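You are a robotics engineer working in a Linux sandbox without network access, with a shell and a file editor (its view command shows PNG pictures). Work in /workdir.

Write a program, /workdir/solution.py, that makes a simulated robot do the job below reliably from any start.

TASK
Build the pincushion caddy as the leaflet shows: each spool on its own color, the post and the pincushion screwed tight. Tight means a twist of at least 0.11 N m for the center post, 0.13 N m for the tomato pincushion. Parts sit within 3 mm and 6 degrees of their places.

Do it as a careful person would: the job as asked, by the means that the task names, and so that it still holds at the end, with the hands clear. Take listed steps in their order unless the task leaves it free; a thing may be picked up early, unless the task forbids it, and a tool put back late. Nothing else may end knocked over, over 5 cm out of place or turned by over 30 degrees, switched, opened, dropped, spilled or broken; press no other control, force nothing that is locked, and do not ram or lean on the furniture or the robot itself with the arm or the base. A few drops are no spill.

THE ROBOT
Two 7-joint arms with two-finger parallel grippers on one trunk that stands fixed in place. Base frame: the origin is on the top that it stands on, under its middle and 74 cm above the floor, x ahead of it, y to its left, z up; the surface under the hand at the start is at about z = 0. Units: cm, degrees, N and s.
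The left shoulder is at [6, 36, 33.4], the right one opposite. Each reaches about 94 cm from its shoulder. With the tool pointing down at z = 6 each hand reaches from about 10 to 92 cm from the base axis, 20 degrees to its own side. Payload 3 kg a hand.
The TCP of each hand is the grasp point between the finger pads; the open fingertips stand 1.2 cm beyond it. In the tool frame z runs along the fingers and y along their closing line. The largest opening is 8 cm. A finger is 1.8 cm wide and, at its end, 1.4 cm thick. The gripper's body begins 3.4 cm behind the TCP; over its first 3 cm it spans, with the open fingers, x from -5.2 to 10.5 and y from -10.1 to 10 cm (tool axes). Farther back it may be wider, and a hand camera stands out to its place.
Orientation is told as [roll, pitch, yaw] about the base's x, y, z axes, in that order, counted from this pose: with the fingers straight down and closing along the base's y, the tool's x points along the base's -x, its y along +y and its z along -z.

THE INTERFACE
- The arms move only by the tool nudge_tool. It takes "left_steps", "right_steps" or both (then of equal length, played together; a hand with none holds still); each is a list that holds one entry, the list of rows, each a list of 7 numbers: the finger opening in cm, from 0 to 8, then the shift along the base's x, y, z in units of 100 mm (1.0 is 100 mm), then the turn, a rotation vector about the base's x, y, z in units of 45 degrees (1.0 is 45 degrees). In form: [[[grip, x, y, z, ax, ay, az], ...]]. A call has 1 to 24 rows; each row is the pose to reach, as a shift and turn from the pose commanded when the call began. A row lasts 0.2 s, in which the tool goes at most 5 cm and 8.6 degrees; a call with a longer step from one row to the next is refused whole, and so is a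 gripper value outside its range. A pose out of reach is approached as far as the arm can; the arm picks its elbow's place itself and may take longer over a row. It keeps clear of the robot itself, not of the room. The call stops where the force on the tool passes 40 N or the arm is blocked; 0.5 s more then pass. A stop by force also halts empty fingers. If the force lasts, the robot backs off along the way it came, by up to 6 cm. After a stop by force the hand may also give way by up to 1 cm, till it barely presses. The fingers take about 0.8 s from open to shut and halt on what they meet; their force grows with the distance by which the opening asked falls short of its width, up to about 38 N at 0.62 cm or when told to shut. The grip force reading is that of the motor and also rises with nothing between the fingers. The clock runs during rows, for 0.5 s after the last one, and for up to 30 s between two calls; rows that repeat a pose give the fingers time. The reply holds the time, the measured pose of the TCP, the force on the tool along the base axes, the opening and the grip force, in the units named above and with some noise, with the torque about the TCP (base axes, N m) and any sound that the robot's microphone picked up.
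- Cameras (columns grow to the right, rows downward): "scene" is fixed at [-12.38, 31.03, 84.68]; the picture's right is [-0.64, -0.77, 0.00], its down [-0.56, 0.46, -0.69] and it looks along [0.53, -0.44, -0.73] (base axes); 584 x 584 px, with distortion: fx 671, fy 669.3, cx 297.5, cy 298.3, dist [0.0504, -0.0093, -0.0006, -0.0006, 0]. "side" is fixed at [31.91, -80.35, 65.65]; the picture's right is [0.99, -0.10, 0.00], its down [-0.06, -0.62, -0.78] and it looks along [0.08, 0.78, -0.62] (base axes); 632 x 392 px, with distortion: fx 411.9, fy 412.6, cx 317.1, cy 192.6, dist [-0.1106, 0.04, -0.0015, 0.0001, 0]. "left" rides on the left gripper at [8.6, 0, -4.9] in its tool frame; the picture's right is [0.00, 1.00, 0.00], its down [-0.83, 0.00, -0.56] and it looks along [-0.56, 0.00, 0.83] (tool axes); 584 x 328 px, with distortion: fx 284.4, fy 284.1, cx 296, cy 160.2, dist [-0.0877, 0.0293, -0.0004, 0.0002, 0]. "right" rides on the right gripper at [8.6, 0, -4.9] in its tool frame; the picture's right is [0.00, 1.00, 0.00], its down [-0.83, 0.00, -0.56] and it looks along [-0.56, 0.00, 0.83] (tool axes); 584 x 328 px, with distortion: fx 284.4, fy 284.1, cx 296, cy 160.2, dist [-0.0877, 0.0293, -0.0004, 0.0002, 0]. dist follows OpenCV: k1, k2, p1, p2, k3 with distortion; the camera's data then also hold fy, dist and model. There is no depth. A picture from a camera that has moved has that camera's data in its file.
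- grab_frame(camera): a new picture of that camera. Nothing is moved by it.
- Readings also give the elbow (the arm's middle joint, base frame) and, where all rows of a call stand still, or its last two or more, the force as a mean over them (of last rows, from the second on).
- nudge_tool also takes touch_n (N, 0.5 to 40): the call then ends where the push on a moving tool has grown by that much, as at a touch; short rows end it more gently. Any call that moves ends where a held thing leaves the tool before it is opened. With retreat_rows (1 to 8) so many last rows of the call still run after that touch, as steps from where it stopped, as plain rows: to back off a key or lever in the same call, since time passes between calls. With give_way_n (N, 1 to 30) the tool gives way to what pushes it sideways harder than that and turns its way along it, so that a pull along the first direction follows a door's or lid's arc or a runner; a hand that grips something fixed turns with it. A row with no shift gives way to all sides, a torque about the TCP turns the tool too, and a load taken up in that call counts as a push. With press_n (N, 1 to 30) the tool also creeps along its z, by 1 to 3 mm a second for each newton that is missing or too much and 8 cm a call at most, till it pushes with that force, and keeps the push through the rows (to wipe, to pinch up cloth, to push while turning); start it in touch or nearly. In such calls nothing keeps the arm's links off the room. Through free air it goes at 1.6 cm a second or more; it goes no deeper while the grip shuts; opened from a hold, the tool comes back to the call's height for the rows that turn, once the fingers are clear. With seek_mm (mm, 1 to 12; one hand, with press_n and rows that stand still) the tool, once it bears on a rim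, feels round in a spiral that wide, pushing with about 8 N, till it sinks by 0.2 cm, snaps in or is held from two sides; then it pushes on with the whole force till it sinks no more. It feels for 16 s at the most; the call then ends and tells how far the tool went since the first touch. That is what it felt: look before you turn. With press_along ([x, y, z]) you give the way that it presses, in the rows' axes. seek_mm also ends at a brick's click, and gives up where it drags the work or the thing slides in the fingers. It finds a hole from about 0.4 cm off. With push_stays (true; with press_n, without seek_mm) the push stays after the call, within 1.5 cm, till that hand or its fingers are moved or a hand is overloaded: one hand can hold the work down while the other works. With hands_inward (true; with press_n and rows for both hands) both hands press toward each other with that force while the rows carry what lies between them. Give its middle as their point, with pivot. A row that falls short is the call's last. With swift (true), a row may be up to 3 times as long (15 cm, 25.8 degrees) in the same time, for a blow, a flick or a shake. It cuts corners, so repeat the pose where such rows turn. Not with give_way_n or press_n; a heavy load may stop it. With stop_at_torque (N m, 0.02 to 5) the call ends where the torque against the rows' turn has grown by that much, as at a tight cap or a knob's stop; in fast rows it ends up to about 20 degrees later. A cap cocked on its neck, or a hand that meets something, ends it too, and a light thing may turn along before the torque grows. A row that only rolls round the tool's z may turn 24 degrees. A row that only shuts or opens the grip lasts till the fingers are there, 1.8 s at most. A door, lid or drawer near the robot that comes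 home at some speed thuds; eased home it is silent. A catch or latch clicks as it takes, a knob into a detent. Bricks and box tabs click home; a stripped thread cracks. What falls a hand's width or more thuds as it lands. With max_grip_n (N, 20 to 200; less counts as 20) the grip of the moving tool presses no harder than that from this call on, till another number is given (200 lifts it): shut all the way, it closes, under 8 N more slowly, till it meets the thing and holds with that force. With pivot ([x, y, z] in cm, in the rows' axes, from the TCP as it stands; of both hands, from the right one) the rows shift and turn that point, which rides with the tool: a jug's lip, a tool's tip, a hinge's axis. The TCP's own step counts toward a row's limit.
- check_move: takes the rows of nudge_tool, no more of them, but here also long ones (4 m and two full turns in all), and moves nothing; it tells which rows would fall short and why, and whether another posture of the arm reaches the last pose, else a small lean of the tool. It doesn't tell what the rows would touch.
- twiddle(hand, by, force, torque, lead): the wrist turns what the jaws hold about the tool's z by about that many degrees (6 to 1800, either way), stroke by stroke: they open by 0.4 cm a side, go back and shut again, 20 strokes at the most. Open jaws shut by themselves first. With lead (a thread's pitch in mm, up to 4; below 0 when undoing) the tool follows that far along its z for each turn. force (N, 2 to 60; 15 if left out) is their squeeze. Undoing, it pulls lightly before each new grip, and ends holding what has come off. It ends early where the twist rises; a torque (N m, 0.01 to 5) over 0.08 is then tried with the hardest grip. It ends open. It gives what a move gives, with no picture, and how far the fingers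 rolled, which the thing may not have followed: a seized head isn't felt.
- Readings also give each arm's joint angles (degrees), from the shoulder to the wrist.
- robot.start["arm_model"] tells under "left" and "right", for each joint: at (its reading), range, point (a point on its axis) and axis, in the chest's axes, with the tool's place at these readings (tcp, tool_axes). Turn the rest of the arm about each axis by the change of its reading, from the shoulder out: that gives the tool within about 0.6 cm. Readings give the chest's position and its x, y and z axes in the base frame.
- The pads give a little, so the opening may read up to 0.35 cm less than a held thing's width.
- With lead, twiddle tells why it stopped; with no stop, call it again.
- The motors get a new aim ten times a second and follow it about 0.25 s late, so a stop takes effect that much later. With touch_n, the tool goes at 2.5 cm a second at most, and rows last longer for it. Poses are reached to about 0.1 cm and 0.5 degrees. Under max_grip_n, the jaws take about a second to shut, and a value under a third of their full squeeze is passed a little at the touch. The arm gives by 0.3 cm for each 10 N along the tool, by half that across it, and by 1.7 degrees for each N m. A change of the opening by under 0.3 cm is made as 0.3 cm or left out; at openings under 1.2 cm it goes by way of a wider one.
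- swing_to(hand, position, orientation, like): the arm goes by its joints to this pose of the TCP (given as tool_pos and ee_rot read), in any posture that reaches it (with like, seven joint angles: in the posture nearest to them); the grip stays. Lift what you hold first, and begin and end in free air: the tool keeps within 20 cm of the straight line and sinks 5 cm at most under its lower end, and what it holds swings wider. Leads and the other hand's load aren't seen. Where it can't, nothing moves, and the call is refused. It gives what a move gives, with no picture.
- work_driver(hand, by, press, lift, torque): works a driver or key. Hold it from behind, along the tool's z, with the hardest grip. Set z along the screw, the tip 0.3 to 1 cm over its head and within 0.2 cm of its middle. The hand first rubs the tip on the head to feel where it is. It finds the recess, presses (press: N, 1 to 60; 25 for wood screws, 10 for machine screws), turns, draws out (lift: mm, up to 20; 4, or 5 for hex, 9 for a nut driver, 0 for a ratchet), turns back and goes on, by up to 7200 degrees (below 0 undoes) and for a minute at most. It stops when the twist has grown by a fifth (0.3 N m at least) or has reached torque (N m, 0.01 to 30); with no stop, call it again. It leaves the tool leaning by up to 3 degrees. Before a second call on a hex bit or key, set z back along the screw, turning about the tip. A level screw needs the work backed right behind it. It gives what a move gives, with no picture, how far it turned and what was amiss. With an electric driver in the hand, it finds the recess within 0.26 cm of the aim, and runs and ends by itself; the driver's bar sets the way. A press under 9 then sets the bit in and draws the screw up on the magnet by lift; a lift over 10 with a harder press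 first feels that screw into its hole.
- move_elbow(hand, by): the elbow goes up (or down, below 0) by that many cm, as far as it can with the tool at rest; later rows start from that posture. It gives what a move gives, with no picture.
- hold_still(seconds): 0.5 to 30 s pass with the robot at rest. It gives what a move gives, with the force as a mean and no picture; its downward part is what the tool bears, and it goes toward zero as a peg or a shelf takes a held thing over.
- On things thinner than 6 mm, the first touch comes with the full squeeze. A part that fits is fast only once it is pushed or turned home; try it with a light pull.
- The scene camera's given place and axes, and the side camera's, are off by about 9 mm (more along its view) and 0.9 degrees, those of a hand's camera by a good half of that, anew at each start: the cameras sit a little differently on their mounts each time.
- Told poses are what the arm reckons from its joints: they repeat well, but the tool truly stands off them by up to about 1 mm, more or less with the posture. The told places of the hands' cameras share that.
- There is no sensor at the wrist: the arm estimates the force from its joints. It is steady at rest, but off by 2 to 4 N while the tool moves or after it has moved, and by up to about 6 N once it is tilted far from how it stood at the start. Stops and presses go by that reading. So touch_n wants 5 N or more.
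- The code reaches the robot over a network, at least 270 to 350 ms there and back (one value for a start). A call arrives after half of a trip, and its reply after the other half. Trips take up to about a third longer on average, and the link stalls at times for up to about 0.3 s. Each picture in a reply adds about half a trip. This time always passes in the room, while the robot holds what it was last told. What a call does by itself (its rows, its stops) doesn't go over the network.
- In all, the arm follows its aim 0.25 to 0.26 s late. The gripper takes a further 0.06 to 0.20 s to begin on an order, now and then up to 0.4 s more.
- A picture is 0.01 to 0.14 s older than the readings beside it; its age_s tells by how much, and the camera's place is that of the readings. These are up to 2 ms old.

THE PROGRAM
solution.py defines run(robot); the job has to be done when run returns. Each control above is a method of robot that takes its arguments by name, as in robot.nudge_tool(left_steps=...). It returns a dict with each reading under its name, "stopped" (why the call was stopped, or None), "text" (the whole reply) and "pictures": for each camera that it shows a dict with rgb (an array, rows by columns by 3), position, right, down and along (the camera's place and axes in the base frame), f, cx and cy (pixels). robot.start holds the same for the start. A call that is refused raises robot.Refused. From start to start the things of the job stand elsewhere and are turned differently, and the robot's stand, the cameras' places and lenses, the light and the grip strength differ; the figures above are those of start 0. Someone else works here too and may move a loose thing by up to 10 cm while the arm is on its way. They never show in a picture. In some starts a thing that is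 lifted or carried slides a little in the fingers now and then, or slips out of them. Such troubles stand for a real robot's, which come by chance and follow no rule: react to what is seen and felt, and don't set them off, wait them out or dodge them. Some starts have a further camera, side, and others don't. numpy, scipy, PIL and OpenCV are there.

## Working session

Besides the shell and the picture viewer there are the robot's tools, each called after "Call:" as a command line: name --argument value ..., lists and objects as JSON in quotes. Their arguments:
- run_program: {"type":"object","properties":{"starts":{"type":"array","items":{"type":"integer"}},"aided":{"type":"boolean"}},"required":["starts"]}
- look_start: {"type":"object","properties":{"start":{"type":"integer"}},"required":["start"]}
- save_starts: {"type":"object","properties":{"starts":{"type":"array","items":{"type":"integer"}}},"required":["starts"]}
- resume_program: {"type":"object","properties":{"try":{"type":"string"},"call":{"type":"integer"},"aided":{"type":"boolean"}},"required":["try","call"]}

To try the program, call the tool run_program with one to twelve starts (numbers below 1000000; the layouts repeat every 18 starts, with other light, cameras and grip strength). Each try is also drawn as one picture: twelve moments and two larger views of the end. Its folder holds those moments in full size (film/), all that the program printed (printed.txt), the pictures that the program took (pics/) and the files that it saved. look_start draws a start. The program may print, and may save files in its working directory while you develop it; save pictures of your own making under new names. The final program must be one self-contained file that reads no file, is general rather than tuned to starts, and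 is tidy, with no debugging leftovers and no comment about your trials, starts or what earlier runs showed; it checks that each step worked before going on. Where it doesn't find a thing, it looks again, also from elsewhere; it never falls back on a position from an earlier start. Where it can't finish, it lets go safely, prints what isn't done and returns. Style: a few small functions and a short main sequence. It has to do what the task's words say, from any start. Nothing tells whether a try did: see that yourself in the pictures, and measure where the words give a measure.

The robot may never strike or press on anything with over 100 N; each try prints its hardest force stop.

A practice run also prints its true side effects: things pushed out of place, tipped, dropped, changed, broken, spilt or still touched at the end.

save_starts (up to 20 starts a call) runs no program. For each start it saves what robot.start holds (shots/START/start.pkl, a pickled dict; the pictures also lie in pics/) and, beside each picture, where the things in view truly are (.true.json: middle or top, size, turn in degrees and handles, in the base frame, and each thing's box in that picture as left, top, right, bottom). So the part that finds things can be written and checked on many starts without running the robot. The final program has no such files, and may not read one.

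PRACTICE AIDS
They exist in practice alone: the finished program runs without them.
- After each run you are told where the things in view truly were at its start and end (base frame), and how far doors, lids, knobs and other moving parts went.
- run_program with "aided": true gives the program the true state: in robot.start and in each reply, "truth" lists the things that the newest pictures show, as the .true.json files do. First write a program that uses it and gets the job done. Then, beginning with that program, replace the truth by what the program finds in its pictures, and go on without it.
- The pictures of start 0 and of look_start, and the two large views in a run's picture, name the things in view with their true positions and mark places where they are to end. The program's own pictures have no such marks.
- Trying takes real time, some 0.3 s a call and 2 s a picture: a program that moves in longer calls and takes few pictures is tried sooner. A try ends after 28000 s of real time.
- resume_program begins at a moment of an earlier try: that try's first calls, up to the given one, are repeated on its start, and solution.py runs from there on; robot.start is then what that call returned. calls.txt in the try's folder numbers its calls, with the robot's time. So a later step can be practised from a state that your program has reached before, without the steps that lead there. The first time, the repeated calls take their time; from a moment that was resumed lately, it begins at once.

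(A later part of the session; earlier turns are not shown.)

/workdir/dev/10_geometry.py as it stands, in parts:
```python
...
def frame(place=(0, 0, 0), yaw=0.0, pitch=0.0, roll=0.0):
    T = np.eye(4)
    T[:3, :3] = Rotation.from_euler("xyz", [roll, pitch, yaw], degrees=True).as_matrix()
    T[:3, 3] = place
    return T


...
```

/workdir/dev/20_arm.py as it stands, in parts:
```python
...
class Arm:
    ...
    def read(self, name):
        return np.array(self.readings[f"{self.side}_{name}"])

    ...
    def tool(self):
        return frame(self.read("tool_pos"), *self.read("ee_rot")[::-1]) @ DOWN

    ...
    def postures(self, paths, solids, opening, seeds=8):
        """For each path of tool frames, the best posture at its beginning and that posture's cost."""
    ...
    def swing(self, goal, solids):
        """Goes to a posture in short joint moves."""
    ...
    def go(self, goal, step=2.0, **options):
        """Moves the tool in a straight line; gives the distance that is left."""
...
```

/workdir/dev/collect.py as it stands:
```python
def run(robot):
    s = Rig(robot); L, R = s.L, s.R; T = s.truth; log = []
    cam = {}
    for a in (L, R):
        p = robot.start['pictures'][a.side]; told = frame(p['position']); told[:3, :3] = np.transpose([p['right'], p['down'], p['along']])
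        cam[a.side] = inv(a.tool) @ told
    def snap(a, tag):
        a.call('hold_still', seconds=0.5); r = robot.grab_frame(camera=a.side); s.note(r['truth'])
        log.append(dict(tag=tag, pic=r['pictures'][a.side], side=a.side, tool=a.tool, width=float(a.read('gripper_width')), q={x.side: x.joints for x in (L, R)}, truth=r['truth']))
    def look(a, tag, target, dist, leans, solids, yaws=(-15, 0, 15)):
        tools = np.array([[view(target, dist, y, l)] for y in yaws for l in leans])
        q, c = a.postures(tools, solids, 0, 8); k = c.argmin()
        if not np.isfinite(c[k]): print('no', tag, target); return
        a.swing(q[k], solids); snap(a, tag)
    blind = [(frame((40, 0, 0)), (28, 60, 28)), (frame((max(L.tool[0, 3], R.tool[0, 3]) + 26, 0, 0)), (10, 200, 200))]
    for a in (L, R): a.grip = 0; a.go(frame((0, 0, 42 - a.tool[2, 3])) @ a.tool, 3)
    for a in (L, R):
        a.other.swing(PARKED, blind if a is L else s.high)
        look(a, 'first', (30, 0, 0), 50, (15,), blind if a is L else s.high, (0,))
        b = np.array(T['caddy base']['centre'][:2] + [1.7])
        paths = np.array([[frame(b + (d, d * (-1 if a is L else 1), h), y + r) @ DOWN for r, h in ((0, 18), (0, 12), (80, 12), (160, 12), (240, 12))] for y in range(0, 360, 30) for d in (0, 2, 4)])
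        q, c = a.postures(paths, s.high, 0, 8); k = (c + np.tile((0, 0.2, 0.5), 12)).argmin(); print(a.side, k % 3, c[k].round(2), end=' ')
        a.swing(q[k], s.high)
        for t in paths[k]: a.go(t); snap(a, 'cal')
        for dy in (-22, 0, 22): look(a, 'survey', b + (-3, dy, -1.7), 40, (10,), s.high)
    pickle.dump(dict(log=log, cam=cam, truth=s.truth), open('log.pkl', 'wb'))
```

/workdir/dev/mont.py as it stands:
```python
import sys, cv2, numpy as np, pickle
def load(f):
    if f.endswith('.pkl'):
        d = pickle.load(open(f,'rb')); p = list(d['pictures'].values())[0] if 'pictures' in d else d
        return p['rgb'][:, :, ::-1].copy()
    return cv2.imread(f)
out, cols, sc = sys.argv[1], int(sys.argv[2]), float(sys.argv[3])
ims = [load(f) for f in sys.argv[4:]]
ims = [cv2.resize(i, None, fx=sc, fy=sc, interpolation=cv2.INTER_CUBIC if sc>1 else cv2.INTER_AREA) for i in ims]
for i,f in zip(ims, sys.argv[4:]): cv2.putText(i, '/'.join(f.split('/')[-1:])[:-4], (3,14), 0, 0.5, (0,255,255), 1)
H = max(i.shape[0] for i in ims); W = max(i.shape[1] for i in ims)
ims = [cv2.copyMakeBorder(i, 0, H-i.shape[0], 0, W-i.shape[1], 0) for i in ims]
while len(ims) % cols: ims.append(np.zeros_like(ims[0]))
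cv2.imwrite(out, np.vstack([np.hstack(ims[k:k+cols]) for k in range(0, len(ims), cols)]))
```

Call:
run_program --starts '[6,1,14]' --aided true

```text
start 6: the program crashed; ended at 6 s after 3 calls; force stops 1, the hardest at 40 N; side effects: none; picture: runs/015_start6/film.png
truly, at the start (base frame, cm): silk spool middle [38.1, 31.9, 3.2], turned -136.0 degrees; silk spool middle [36.6, 13.1, 1.7], turned 178.0 degrees; silk spool middle [17.3, 24.0, 3.2], turned -144.0 degrees; silk spool middle [20.2, 38.4, 1.4], turned 4.0 degrees; petal plate middle [32.0, -13.0, 2.5], turned -90.0 degrees; center post middle [35.2, -4.4, 4.2], turned 104.0 degrees; tomato pincushion middle [12.8, -5.7, 2.3], turned -101.0 degrees; caddy leaflet middle [54.3, 9.4, 13.3], turned -84.0 degrees; caddy spool board middle [27.1, 25.9, 0.5], turned -90.0 degrees; caddy base middle [27.0, 6.0, 3.8], turned -90.0 degrees; caddy cutting mat middle [27.0, 6.0, 0.2], turned -90.0 degrees
truly, at the end (base frame, cm): silk spool middle [38.1, 31.9, 3.2], turned -136.0 degrees; silk spool middle [36.6, 13.1, 1.7], turned 178.0 degrees; silk spool middle [17.3, 24.0, 3.2], turned -144.0 degrees; silk spool middle [20.2, 38.4, 1.4], turned 4.0 degrees; petal plate middle [32.0, -13.0, 2.5], turned -90.0 degrees; center post middle [35.2, -4.4, 4.2], turned 104.0 degrees; tomato pincushion middle [12.8, -5.7, 2.3], turned -101.0 degrees; caddy leaflet middle [54.3, 9.4, 13.3], turned -84.0 degrees
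Traceback (most recent call last):
  File "solution.py", line 322, in run
    a.other.swing(PARKED, blind if a is L else s.high)
    ~~~~~~~~~~~~~^^^^^^^^^^^^^^^^^^^^^^^^^^^^^^^^^^^^^
  File "solution.py", line 247, in swing
    raise Setback(f"the {self.side} arm was stopped: {reply['stopped']}")
<run_path>.Setback: the right arm was stopped: stopped (right hand): the force on the tool passed its limit at 40 N (the readings are from after the stop); the commanded pose is now the measured one

start 1: the program crashed; ended at 49 s after 28 calls; force stops 0; side effects: none; picture: runs/015_start1/film.png
truly, at the start (base frame, cm): silk spool middle [38.1, 28.0, 1.4], turned 172.0 degrees; silk spool middle [17.8, 10.2, 3.2], turned 8.0 degrees; silk spool middle [26.8, 16.3, 3.2], turned 94.0 degrees; silk spool middle [19.0, 16.9, 3.2], turned 30.0 degrees; petal plate middle [32.0, -23.0, 2.5], turned -90.0 degrees; center post middle [18.2, -26.8, 2.1], turned -53.0 degrees; tomato pincushion middle [16.7, -23.6, 3.1], turned 99.0 degrees; caddy leaflet middle [55.1, -8.1, 13.3], turned -91.0 degrees; caddy spool board middle [27.0, 15.5, 0.5], turned -90.0 degrees; caddy parts board middle [27.0, -23.5, 1.1], turned -90.0 degrees
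truly, at the end (base frame, cm): silk spool middle [38.1, 28.0, 1.4], turned 172.0 degrees; silk spool middle [17.8, 10.2, 3.2], turned 8.0 degrees; silk spool middle [26.8, 16.3, 3.2], turned 94.0 degrees; silk spool middle [19.0, 16.9, 3.2], turned 30.0 degrees; petal plate middle [32.0, -23.0, 2.5], turned -90.0 degrees; center post middle [18.2, -26.8, 2.1], turned -53.0 degrees; tomato pincushion middle [16.7, -23.6, 3.1], turned 99.0 degrees; caddy leaflet middle [55.1, -8.1, 13.3], turned -91.0 degrees; caddy base middle [27.0, -4.0, 3.8], turned -90.0 degrees; caddy cutting mat middle [27.0, -4.0, 0.2], turned -90.0 degrees; caddy parts board middle [27.0, -23.5, 1.1], turned -90.0 degrees; caddy spool board middle [27.0, 15.5, 0.5], turned -90.0 degrees
left 0 0.64 Traceback (most recent call last):
  File "solution.py", line 231, in call
    reply = getattr(self.robot, control)(**arguments)
           ~~~~~~~~~~~~^^
Refused: it found no way there; nothing moved

During handling of the above exception, another exception occurred:

Traceback (most recent call last):
  File "solution.py", line 329, in run
    for dy in (-22, 0, 22): look(a, 'survey', b + (-3, dy, -1.7), 40, (10,), s.high)
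                            ~~~~^^^^^^^^^^^^^^^^^^^^^^^^^^^^^^^^^^^^^^^^^^^^^^^^^^^^
  File "solution.py", line 318, in look
    a.swing(q[k], solids); snap(a, tag)
    ~~~~~~~^^^^^^^^^^^^^^
  File "solution.py", line 244, in swing
    reply = self.call("swing_to", hand=self.side, position=tool[:3, 3].tolist(),
  File "solution.py", line 233, in call
    raise Setback(f"{control} was refused: {refusal}")
<run_path>.Setback: swing_to was refused: it found no way there; nothing moved

start 14: the program ran to its end; ended at 116 s after 69 calls; force stops 0; side effects: none; picture: runs/015_start14/film.png
truly, at the start (base frame, cm): silk spool middle [41.8, 38.2, 1.4], turned 178.0 degrees; silk spool middle [31.0, 38.6, 1.4], turned -11.0 degrees; silk spool middle [41.6, 21.3, 3.2], turned -45.0 degrees; silk spool middle [22.9, 21.4, 3.2], turned 14.0 degrees; petal plate middle [37.0, -13.0, 2.5], turned -90.0 degrees; center post middle [39.4, 0.1, 1.4], turned -1.0 degrees; tomato pincushion middle [16.7, -19.4, 2.3], turned 84.0 degrees; caddy leaflet middle [58.3, 1.1, 13.3], turned -87.0 degrees; caddy spool board middle [32.0, 25.5, 0.5], turned -90.0 degrees; caddy base middle [32.0, 6.0, 3.8], turned -90.0 degrees; caddy cutting mat middle [32.0, 6.0, 0.2], turned -90.0 degrees; caddy parts board middle [32.0, -13.5, 1.1], turned -90.0 degrees
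truly, at the end (base frame, cm): silk spool middle [41.8, 38.2, 1.4], turned 178.0 degrees; silk spool middle [31.0, 38.6, 1.4], turned -11.0 degrees; silk spool middle [41.6, 21.3, 3.2], turned -45.0 degrees; silk spool middle [22.9, 21.4, 3.2], turned 14.0 degrees; petal plate middle [37.0, -13.0, 2.5], turned -90.0 degrees; center post middle [39.4, 0.1, 1.4], turned -1.0 degrees; tomato pincushion middle [16.7, -19.4, 2.3], turned 84.0 degrees; caddy spool board middle [32.0, 25.5, 0.5], turned -90.0 degrees; caddy base middle [32.0, 6.0, 3.8], turned -90.0 degrees; caddy cutting mat middle [32.0, 6.0, 0.2], turned -90.0 degrees
left 0 0.67 right 0 0.25
```

```bash
cd /workdir; ls runs | tail -4; python3 dev/mont.py view/a.png 3 1 $(ls runs/015*/pics/*_left.png | sed -n '2p;3p;5p;8,10p') $(ls runs/015*/pics/*_right.png | sed -n '2p;3p;5p;8,10p')
```

```text
014_start8
015_start1
015_start14
015_start6
```

View /workdir/view/a.png

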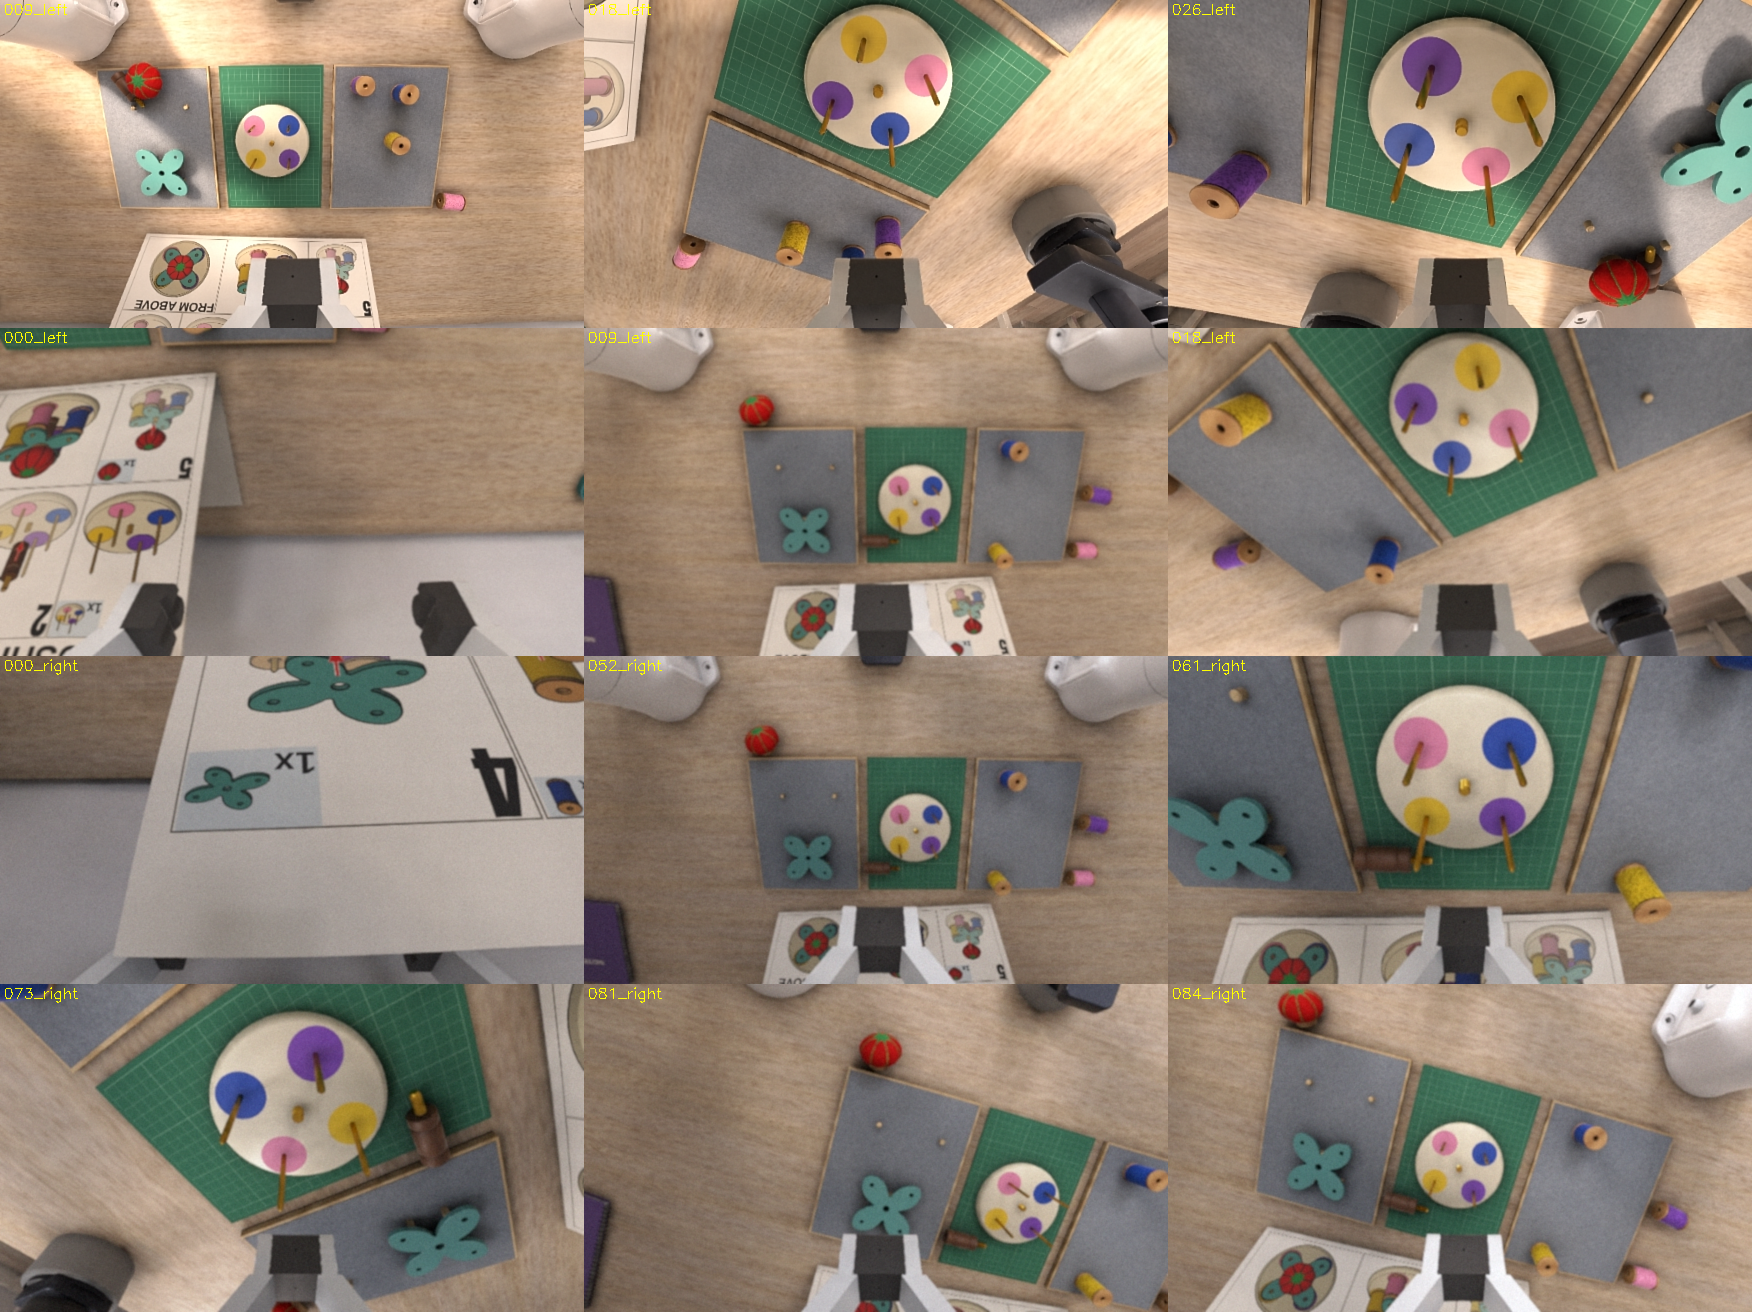

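```bash
cd /workdir; cat runs/015_start6/calls.txt; python3 - <<'E'
import pickle,numpy as np
for k in range(18):
    s=pickle.load(open(f'/workdir/shots/{k}/start.pkl','rb'))
    print(k,s['left_tool_pos'],s['right_tool_pos'],[ (n,np.round(p['position']).tolist()) for n,p in s['pictures'].items() if n in('scene','side')])
E
```

```text
1 1.7 s nudge_tool
2 3.5 s nudge_tool
3 5.3 s swing_to
0 [57.93, 23.77, 26.47] [62.68, -28.86, 34.78] [('scene', [-12.0, 31.0, 85.0]), ('side', [32.0, -80.0, 66.0])]
1 [58.15, 19.04, 24.71] [57.19, -22.83, 32.12] [('scene', [23.0, -69.0, 69.0]), ('side', [-2.0, 10.0, 99.0])]
2 [43.24, 27.87, 35.31] [53.71, -11.92, 32.78] [('scene', [28.0, -49.0, 81.0]), ('side', [-7.0, 18.0, 96.0])]
3 [46.31, 14.44, 25.72] [57.3, -35.99, 25.71] [('scene', [24.0, 71.0, 77.0]), ('side', [-2.0, -0.0, 110.0])]
4 [53.31, 19.4, 24.79] [55.45, -26.87, 27.62] [('scene', [19.0, -68.0, 75.0]), ('side', [6.0, -5.0, 103.0])]
5 [45.51, 44.57, 33.69] [55.12, -2.73, 32.02] [('scene', [-11.0, -29.0, 87.0]), ('side', [15.0, 87.0, 60.0])]
6 [44.79, 33.58, 30.7] [61.37, 1.05, 28.83] [('scene', [50.0, -59.0, 60.0]), ('side', [-4.0, -0.0, 98.0])]
7 [60.14, 16.25, 30.55] [55.86, -26.12, 31.54] [('scene', [42.0, 56.0, 78.0]), ('side', [3.0, -77.0, 34.0])]
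8 [50.6, 23.98, 24.6] [56.62, -27.57, 34.41] [('scene', [20.0, 65.0, 89.0]), ('side', [-5.0, -7.0, 104.0])]
9 [59.72, 17.84, 28.19] [48.64, -27.59, 25.9] [('scene', [49.0, 50.0, 82.0]), ('side', [-9.0, 35.0, 85.0])]
10 [46.74, 26.56, 34.55] [53.64, -19.53, 30.34] [('scene', [38.0, -60.0, 74.0]), ('side', [9.0, -5.0, 100.0])]
11 [44.41, 26.76, 33.45] [54.17, -14.19, 33.57] [('scene', [42.0, -59.0, 71.0]), ('side', [-10.0, -8.0, 98.0])]
12 [56.65, 27.14, 33.68] [53.76, -20.71, 32.59] [('scene', [43.0, 54.0, 85.0]), ('side', [-4.0, -5.0, 98.0])]
13 [63.87, 25.24, 30.53] [52.9, -23.12, 24.97] [('scene', [14.0, 69.0, 72.0]), ('side', [20.0, -65.0, 72.0])]
14 [49.0, 30.67, 29.81] [67.76, -15.46, 24.31] [('scene', [28.0, 82.0, 74.0]), ('side', [-8.0, -33.0, 91.0])]
15 [51.75, 16.58, 29.89] [52.43, -26.45, 30.14] [('scene', [24.0, 56.0, 74.0]), ('side', [5.0, -19.0, 99.0])]
16 [60.6, 24.58, 29.84] [63.48, -29.11, 32.43] [('scene', [44.0, 77.0, 60.0]), ('side', [-2.0, 6.0, 100.0])]
17 [52.55, 37.34, 29.63] [56.26, -20.52, 28.99] [('scene', [15.0, 71.0, 72.0]), ('side', [43.0, -67.0, 61.0])]
```

View /workdir/runs/015_start6/film.png

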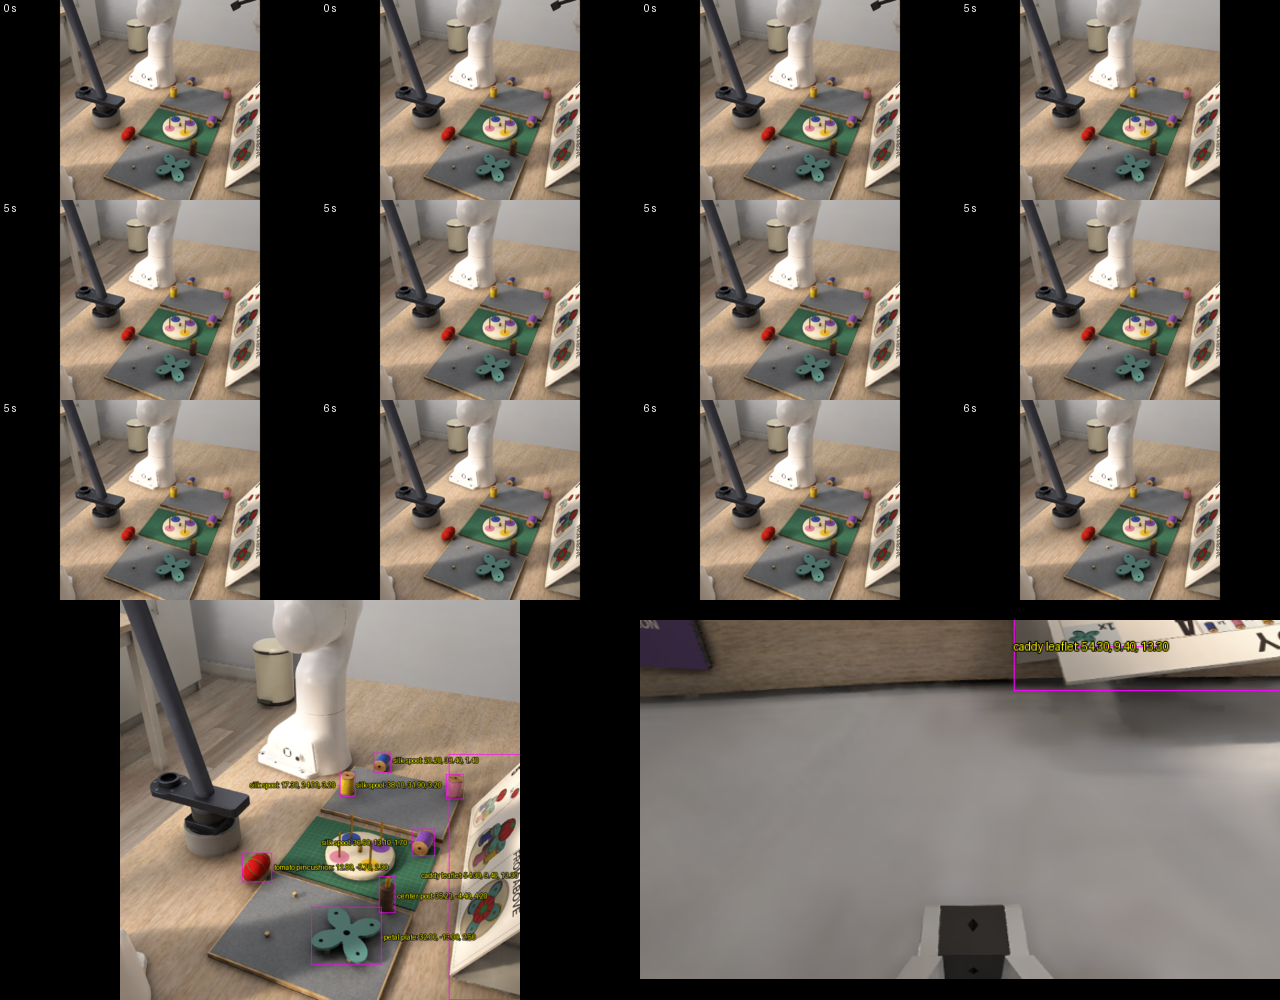

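```bash
cd /workdir; python3 - <<'E'
s=open('dev/collect.py').read()
s=s.replace("""        q, c = a.postures(tools, solids, 0, 8); k = c.argmin()
        if not np.isfinite(c[k]): print('no', tag, target); return
        a.swing(q[k], solids); snap(a, tag)
""","""        q, c = a.postures(tools, solids, 0, 8)
        for k in c.argsort():
            if not np.isfinite(c[k]): break
            try: a.swing(q[k], solids); return snap(a, tag)
            except Setback as e: print('REFUSED', a.side, np.degrees(a.joints).round(), np.degrees(q[k]).round(), c[k].round(2), e)
        print('no', tag, target)
""")
s=s.replace("(frame((max(L.tool[0, 3], R.tool[0, 3]) + 26, 0, 0)), (10, 200, 200))]","(frame((70, 0, 0)), (10, 200, 200))]")
s=s.replace("@ a.tool, 3)\n","@ a.tool, 3); a.go(frame((42 - a.tool[0, 3], 0, 0)) @ a.tool, 3)\n")
open('dev/collect.py','w').write(s)
E
cat dev/10_geometry.py dev/20_arm.py dev/exp_common.py dev/collect.py > solution.py
```

```text
(no output)
```

Call:
run_program --starts '[6,1,0,2,3,5]' --aided true

```text
start 6: the program ran to its end; ended at 117 s after 70 calls; force stops 0; side effects: none; picture: runs/016_start6/film.png
truly, at the start (base frame, cm): silk spool middle [38.1, 31.9, 3.2], turned -136.0 degrees; silk spool middle [36.6, 13.1, 1.7], turned 178.0 degrees; silk spool middle [17.3, 24.0, 3.2], turned -144.0 degrees; silk spool middle [20.2, 38.4, 1.4], turned 4.0 degrees; petal plate middle [32.0, -13.0, 2.5], turned -90.0 degrees; center post middle [35.2, -4.4, 4.2], turned 104.0 degrees; tomato pincushion middle [12.8, -5.7, 2.3], turned -101.0 degrees; caddy leaflet middle [54.3, 9.4, 13.3], turned -84.0 degrees; caddy spool board middle [27.1, 25.9, 0.5], turned -90.0 degrees; caddy base middle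 [27.0, 6.0, 3.8], turned -90.0 degrees; caddy cutting mat middle [27.0, 6.0, 0.2], turned -90.0 degrees
truly, at the end (base frame, cm): silk spool middle [38.1, 31.9, 3.2], turned -136.0 degrees; silk spool middle [36.6, 13.1, 1.7], turned 178.0 degrees; silk spool middle [17.3, 24.0, 3.2], turned -144.0 degrees; silk spool middle [20.2, 38.4, 1.4], turned 4.0 degrees; petal plate middle [32.0, -13.0, 2.5], turned -90.0 degrees; center post middle [35.2, -4.4, 4.2], turned 104.0 degrees; tomato pincushion middle [12.8, -5.7, 2.3], turned -101.0 degrees; caddy spool board middle [27.1, 25.9, 0.5], turned -90.0 degrees; caddy base middle [27.0, 6.0, 3.8], turned -90.0 degrees; caddy cutting mat middle [27.0, 6.0, 0.2], turned -90.0 degrees; caddy leaflet middle [54.3, 9.4, 13.3], turned -84.0 degrees
left 0 0.87 right 0 0.27 REFUSED right [ 30.  15.  38. 100.  14.  67.  47.] [40. 36. 40. 79. -1. 84. 62.] 0.87 swing_to was refused: it found no way there; nothing moved
no survey [24. 28.  0.]

start 1: the program ran to its end; ended at 120 s after 73 calls; force stops 0; side effects: none; picture: runs/016_start1/film.png
truly, at the start (base frame, cm): silk spool middle [38.1, 28.0, 1.4], turned 172.0 degrees; silk spool middle [17.8, 10.2, 3.2], turned 8.0 degrees; silk spool middle [26.8, 16.3, 3.2], turned 94.0 degrees; silk spool middle [19.0, 16.9, 3.2], turned 30.0 degrees; petal plate middle [32.0, -23.0, 2.5], turned -90.0 degrees; center post middle [18.2, -26.8, 2.1], turned -53.0 degrees; tomato pincushion middle [16.7, -23.6, 3.1], turned 99.0 degrees; caddy leaflet middle [55.1, -8.1, 13.3], turned -91.0 degrees; caddy spool board middle [27.0, 15.5, 0.5], turned -90.0 degrees; caddy parts board middle [27.0, -23.5, 1.1], turned -90.0 degrees
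truly, at the end (base frame, cm): silk spool middle [38.1, 28.0, 1.4], turned 172.0 degrees; silk spool middle [17.8, 10.2, 3.2], turned 8.0 degrees; silk spool middle [26.8, 16.3, 3.2], turned 94.0 degrees; silk spool middle [19.0, 16.9, 3.2], turned 30.0 degrees; petal plate middle [32.0, -23.0, 2.5], turned -90.0 degrees; center post middle [18.2, -26.8, 2.1], turned -53.0 degrees; tomato pincushion middle [16.7, -23.6, 3.1], turned 99.0 degrees; caddy spool board middle [27.0, 15.5, 0.5], turned -90.0 degrees; caddy base middle [27.0, -4.0, 3.8], turned -90.0 degrees; caddy cutting mat middle [27.0, -4.0, 0.2], turned -90.0 degrees
left 0 0.63 REFUSED left [ 49.  14.   4. 129.  10.  36.  62.] [57. 23. 13. 90. 18. 76. 64.] 0.91 swing_to was refused: it found no way there; nothing moved
right 0 0.6

start 0: the program ran to its end; ended at 117 s after 71 calls; force stops 0; side effects: none; picture: runs/016_start0/film.png
truly, at the start (base frame, cm): silk spool middle [39.8, 16.8, 3.2], turned 178.0 degrees; silk spool middle [41.7, 24.4, 3.2], turned -99.0 degrees; silk spool middle [30.9, 8.6, 3.2], turned -116.0 degrees; silk spool middle [23.2, 13.3, 3.2], turned -153.0 degrees; petal plate middle [37.0, -23.0, 2.5], turned -90.0 degrees; center post middle [29.5, -37.6, 1.1], turned 179.0 degrees; tomato pincushion middle [20.2, -15.0, 3.1], turned -123.0 degrees; caddy leaflet middle [60.1, 4.5, 13.3], turned -85.0 degrees; caddy spool board middle [32.0, 15.5, 0.5], turned -90.0 degrees
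truly, at the end (base frame, cm): silk spool middle [39.8, 16.8, 3.2], turned 178.0 degrees; silk spool middle [41.7, 24.4, 3.2], turned -99.0 degrees; silk spool middle [30.9, 8.6, 3.2], turned -116.0 degrees; silk spool middle [23.2, 13.3, 3.2], turned -153.0 degrees; petal plate middle [37.0, -23.0, 2.5], turned -90.0 degrees; center post middle [29.5, -37.6, 1.1], turned 179.0 degrees; tomato pincushion middle [20.2, -15.0, 3.1], turned -123.0 degrees; caddy spool board middle [32.0, 15.5, 0.5], turned -90.0 degrees; caddy base middle [32.0, -4.0, 3.8], turned -90.0 degrees; caddy cutting mat middle [32.0, -4.0, 0.2], turned -90.0 degrees; caddy leaflet middle [60.1, 4.5, 13.3], turned -85.0 degrees
left 0 0.58 right 0 0.36

start 2: the program ran to its end; ended at 111 s after 70 calls; force stops 0; side effects: none; picture: runs/016_start2/film.png
truly, at the start (base frame, cm): silk spool middle [33.4, 24.2, 3.2], turned -21.0 degrees; silk spool middle [19.7, 21.4, 3.2], turned 56.0 degrees; silk spool middle [10.9, 20.0, 1.4], turned 82.0 degrees; silk spool middle [36.5, 31.1, 3.2], turned 47.0 degrees; petal plate middle [32.0, -13.0, 2.5], turned -90.0 degrees; center post middle [34.8, -20.1, 4.2], turned -28.0 degrees; tomato pincushion middle [16.1, -14.3, 3.1], turned 95.0 degrees; caddy leaflet middle [53.4, 10.0, 13.3], turned -83.0 degrees; caddy spool board middle [27.0, 25.5, 0.5], turned -90.0 degrees; caddy parts board middle [27.0, -13.5, 1.1], turned -90.0 degrees; caddy base middle [27.0, 6.0, 3.8], turned -90.0 degrees; caddy cutting mat middle [27.0, 6.0, 0.2], turned -90.0 degrees
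truly, at the end (base frame, cm): silk spool middle [33.4, 24.2, 3.2], turned -21.0 degrees; silk spool middle [19.7, 21.4, 3.2], turned 56.0 degrees; silk spool middle [10.9, 20.0, 1.4], turned 82.0 degrees; silk spool middle [36.5, 31.1, 3.2], turned 47.0 degrees; petal plate middle [32.0, -13.0, 2.5], turned -90.0 degrees; center post middle [34.8, -20.1, 4.2], turned -28.0 degrees; tomato pincushion middle [16.1, -14.3, 3.1], turned 95.0 degrees; caddy spool board middle [27.0, 25.5, 0.5], turned -90.0 degrees; caddy base middle [27.0, 6.0, 3.8], turned -90.0 degrees; caddy leaflet middle [53.4, 10.0, 13.3], turned -83.0 degrees; caddy cutting mat middle [27.0, 6.0, 0.2], turned -90.0 degrees
left 0 0.87 right 0 0.27 REFUSED right [ 30.  15.  38. 100.  14.  67.  47.] [40. 36. 40. 79. -1. 84. 62.] 0.89 swing_to was refused: it found no way there; nothing moved
no survey [24. 28.  0.]

start 3: the program ran to its end; ended at 110 s after 68 calls; force stops 0; side effects: none; picture: runs/016_start3/film.png
truly, at the start (base frame, cm): silk spool middle [34.2, 17.9, 3.2], turned 76.0 degrees; silk spool middle [16.3, 29.5, 3.2], turned -117.0 degrees; silk spool middle [33.4, 12.0, 3.2], turned 162.0 degrees; silk spool middle [21.8, 20.3, 3.2], turned 121.0 degrees; petal plate middle [27.0, -18.0, 2.5], turned -90.0 degrees; center post middle [17.7, -16.3, 4.2], turned -132.0 degrees; tomato pincushion middle [10.9, -22.5, 3.1], turned -71.0 degrees; caddy leaflet middle [51.3, 2.9, 13.3], turned -89.0 degrees; caddy spool board middle [22.0, 20.5, 0.5], turned -90.0 degrees; caddy base middle [22.0, 1.0, 3.8], turned -90.0 degrees; caddy cutting mat middle [22.0, 1.0, 0.2], turned -90.0 degrees; notebook middle [48.5, -68.0, 0.7], turned -96.0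 degrees
truly, at the end (base frame, cm): silk spool middle [34.2, 17.9, 3.2], turned 76.0 degrees; silk spool middle [16.3, 29.5, 3.2], turned -117.0 degrees; silk spool middle [33.4, 12.0, 3.2], turned 162.0 degrees; silk spool middle [21.8, 20.3, 3.2], turned 121.0 degrees; petal plate middle [27.0, -18.0, 2.5], turned -90.0 degrees; center post middle [17.7, -16.3, 4.2], turned -132.0 degrees; tomato pincushion middle [10.9, -22.5, 3.1], turned -71.0 degrees; caddy base middle [22.0, 1.0, 3.8], turned -90.0 degrees; caddy cutting mat middle [22.0, 1.0, 0.2], turned -90.0 degrees; caddy parts board middle [22.0, -18.5, 1.1], turned -90.0 degrees; caddy spool board middle [22.0, 20.5, 0.5], turned -90.0 degrees; caddy leaflet middle [51.3, 2.9, 13.3], turned -89.0 degrees
left 0 0.82 right 0 0.46 no survey [19. 23.  0.]

start 5: the program ran to its end; ended at 108 s after 68 calls; force stops 0; side effects: none; picture: runs/016_start5/film.png
truly, at the start (base frame, cm): silk spool middle [15.2, 24.7, 3.2], turned 172.0 degrees; silk spool middle [17.5, 18.3, 1.7], turned 169.0 degrees; silk spool middle [36.5, 38.1, 3.2], turned 87.0 degrees; silk spool middle [33.9, 22.2, 3.2], turned -130.0 degrees; petal plate middle [31.9, -8.5, 2.5], turned -91.0 degrees; center post middle [27.6, -17.3, 4.2], turned 53.0 degrees; tomato pincushion middle [20.7, -16.6, 3.1], turned -118.0 degrees; caddy leaflet middle [53.9, 12.8, 13.3], turned -99.0 degrees; caddy spool board middle [27.0, 30.5, 0.5], turned -90.0 degrees; caddy parts board middle [26.9, -8.9, 1.1], turned -91.0 degrees; caddy base middle [27.0, 11.0, 3.8], turned -90.0 degrees; caddy cutting mat middle [27.0, 11.0, 0.2], turned -90.0 degrees
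truly, at the end (base frame, cm): silk spool middle [15.2, 24.7, 3.2], turned 172.0 degrees; silk spool middle [17.5, 18.3, 1.7], turned 169.0 degrees; silk spool middle [36.5, 38.1, 3.2], turned 87.0 degrees; silk spool middle [33.9, 22.2, 3.2], turned -130.0 degrees; petal plate middle [31.9, -8.5, 2.5], turned -91.0 degrees; center post middle [27.6, -17.3, 4.2], turned 53.0 degrees; tomato pincushion middle [20.7, -16.6, 3.1], turned -118.0 degrees; caddy base middle [27.0, 11.0, 3.8], turned -90.0 degrees; caddy cutting mat middle [27.0, 11.0, 0.2], turned -90.0 degrees; caddy parts board middle [26.9, -8.9, 1.1], turned -91.0 degrees; caddy spool board middle [27.0, 30.5, 0.5], turned -90.0 degrees; caddy leaflet middle [53.9, 12.8, 13.3], turned -99.0 degrees
left 1 0.98 right 0 0.27 no survey [24. 33.  0.]
```

```bash
cd /workdir; sed -i "s/for dy in (-22, 0, 22): look(a, 'survey', b + (-3, dy, -1.7)/for dy in (-12, 5, 22): look(a, 'survey', b + (-3, dy * (1 if a is L else -1), -1.7)/" dev/collect.py
cat dev/10_geometry.py dev/20_arm.py dev/exp_common.py dev/collect.py > solution.py
```

```text
(no output)
```

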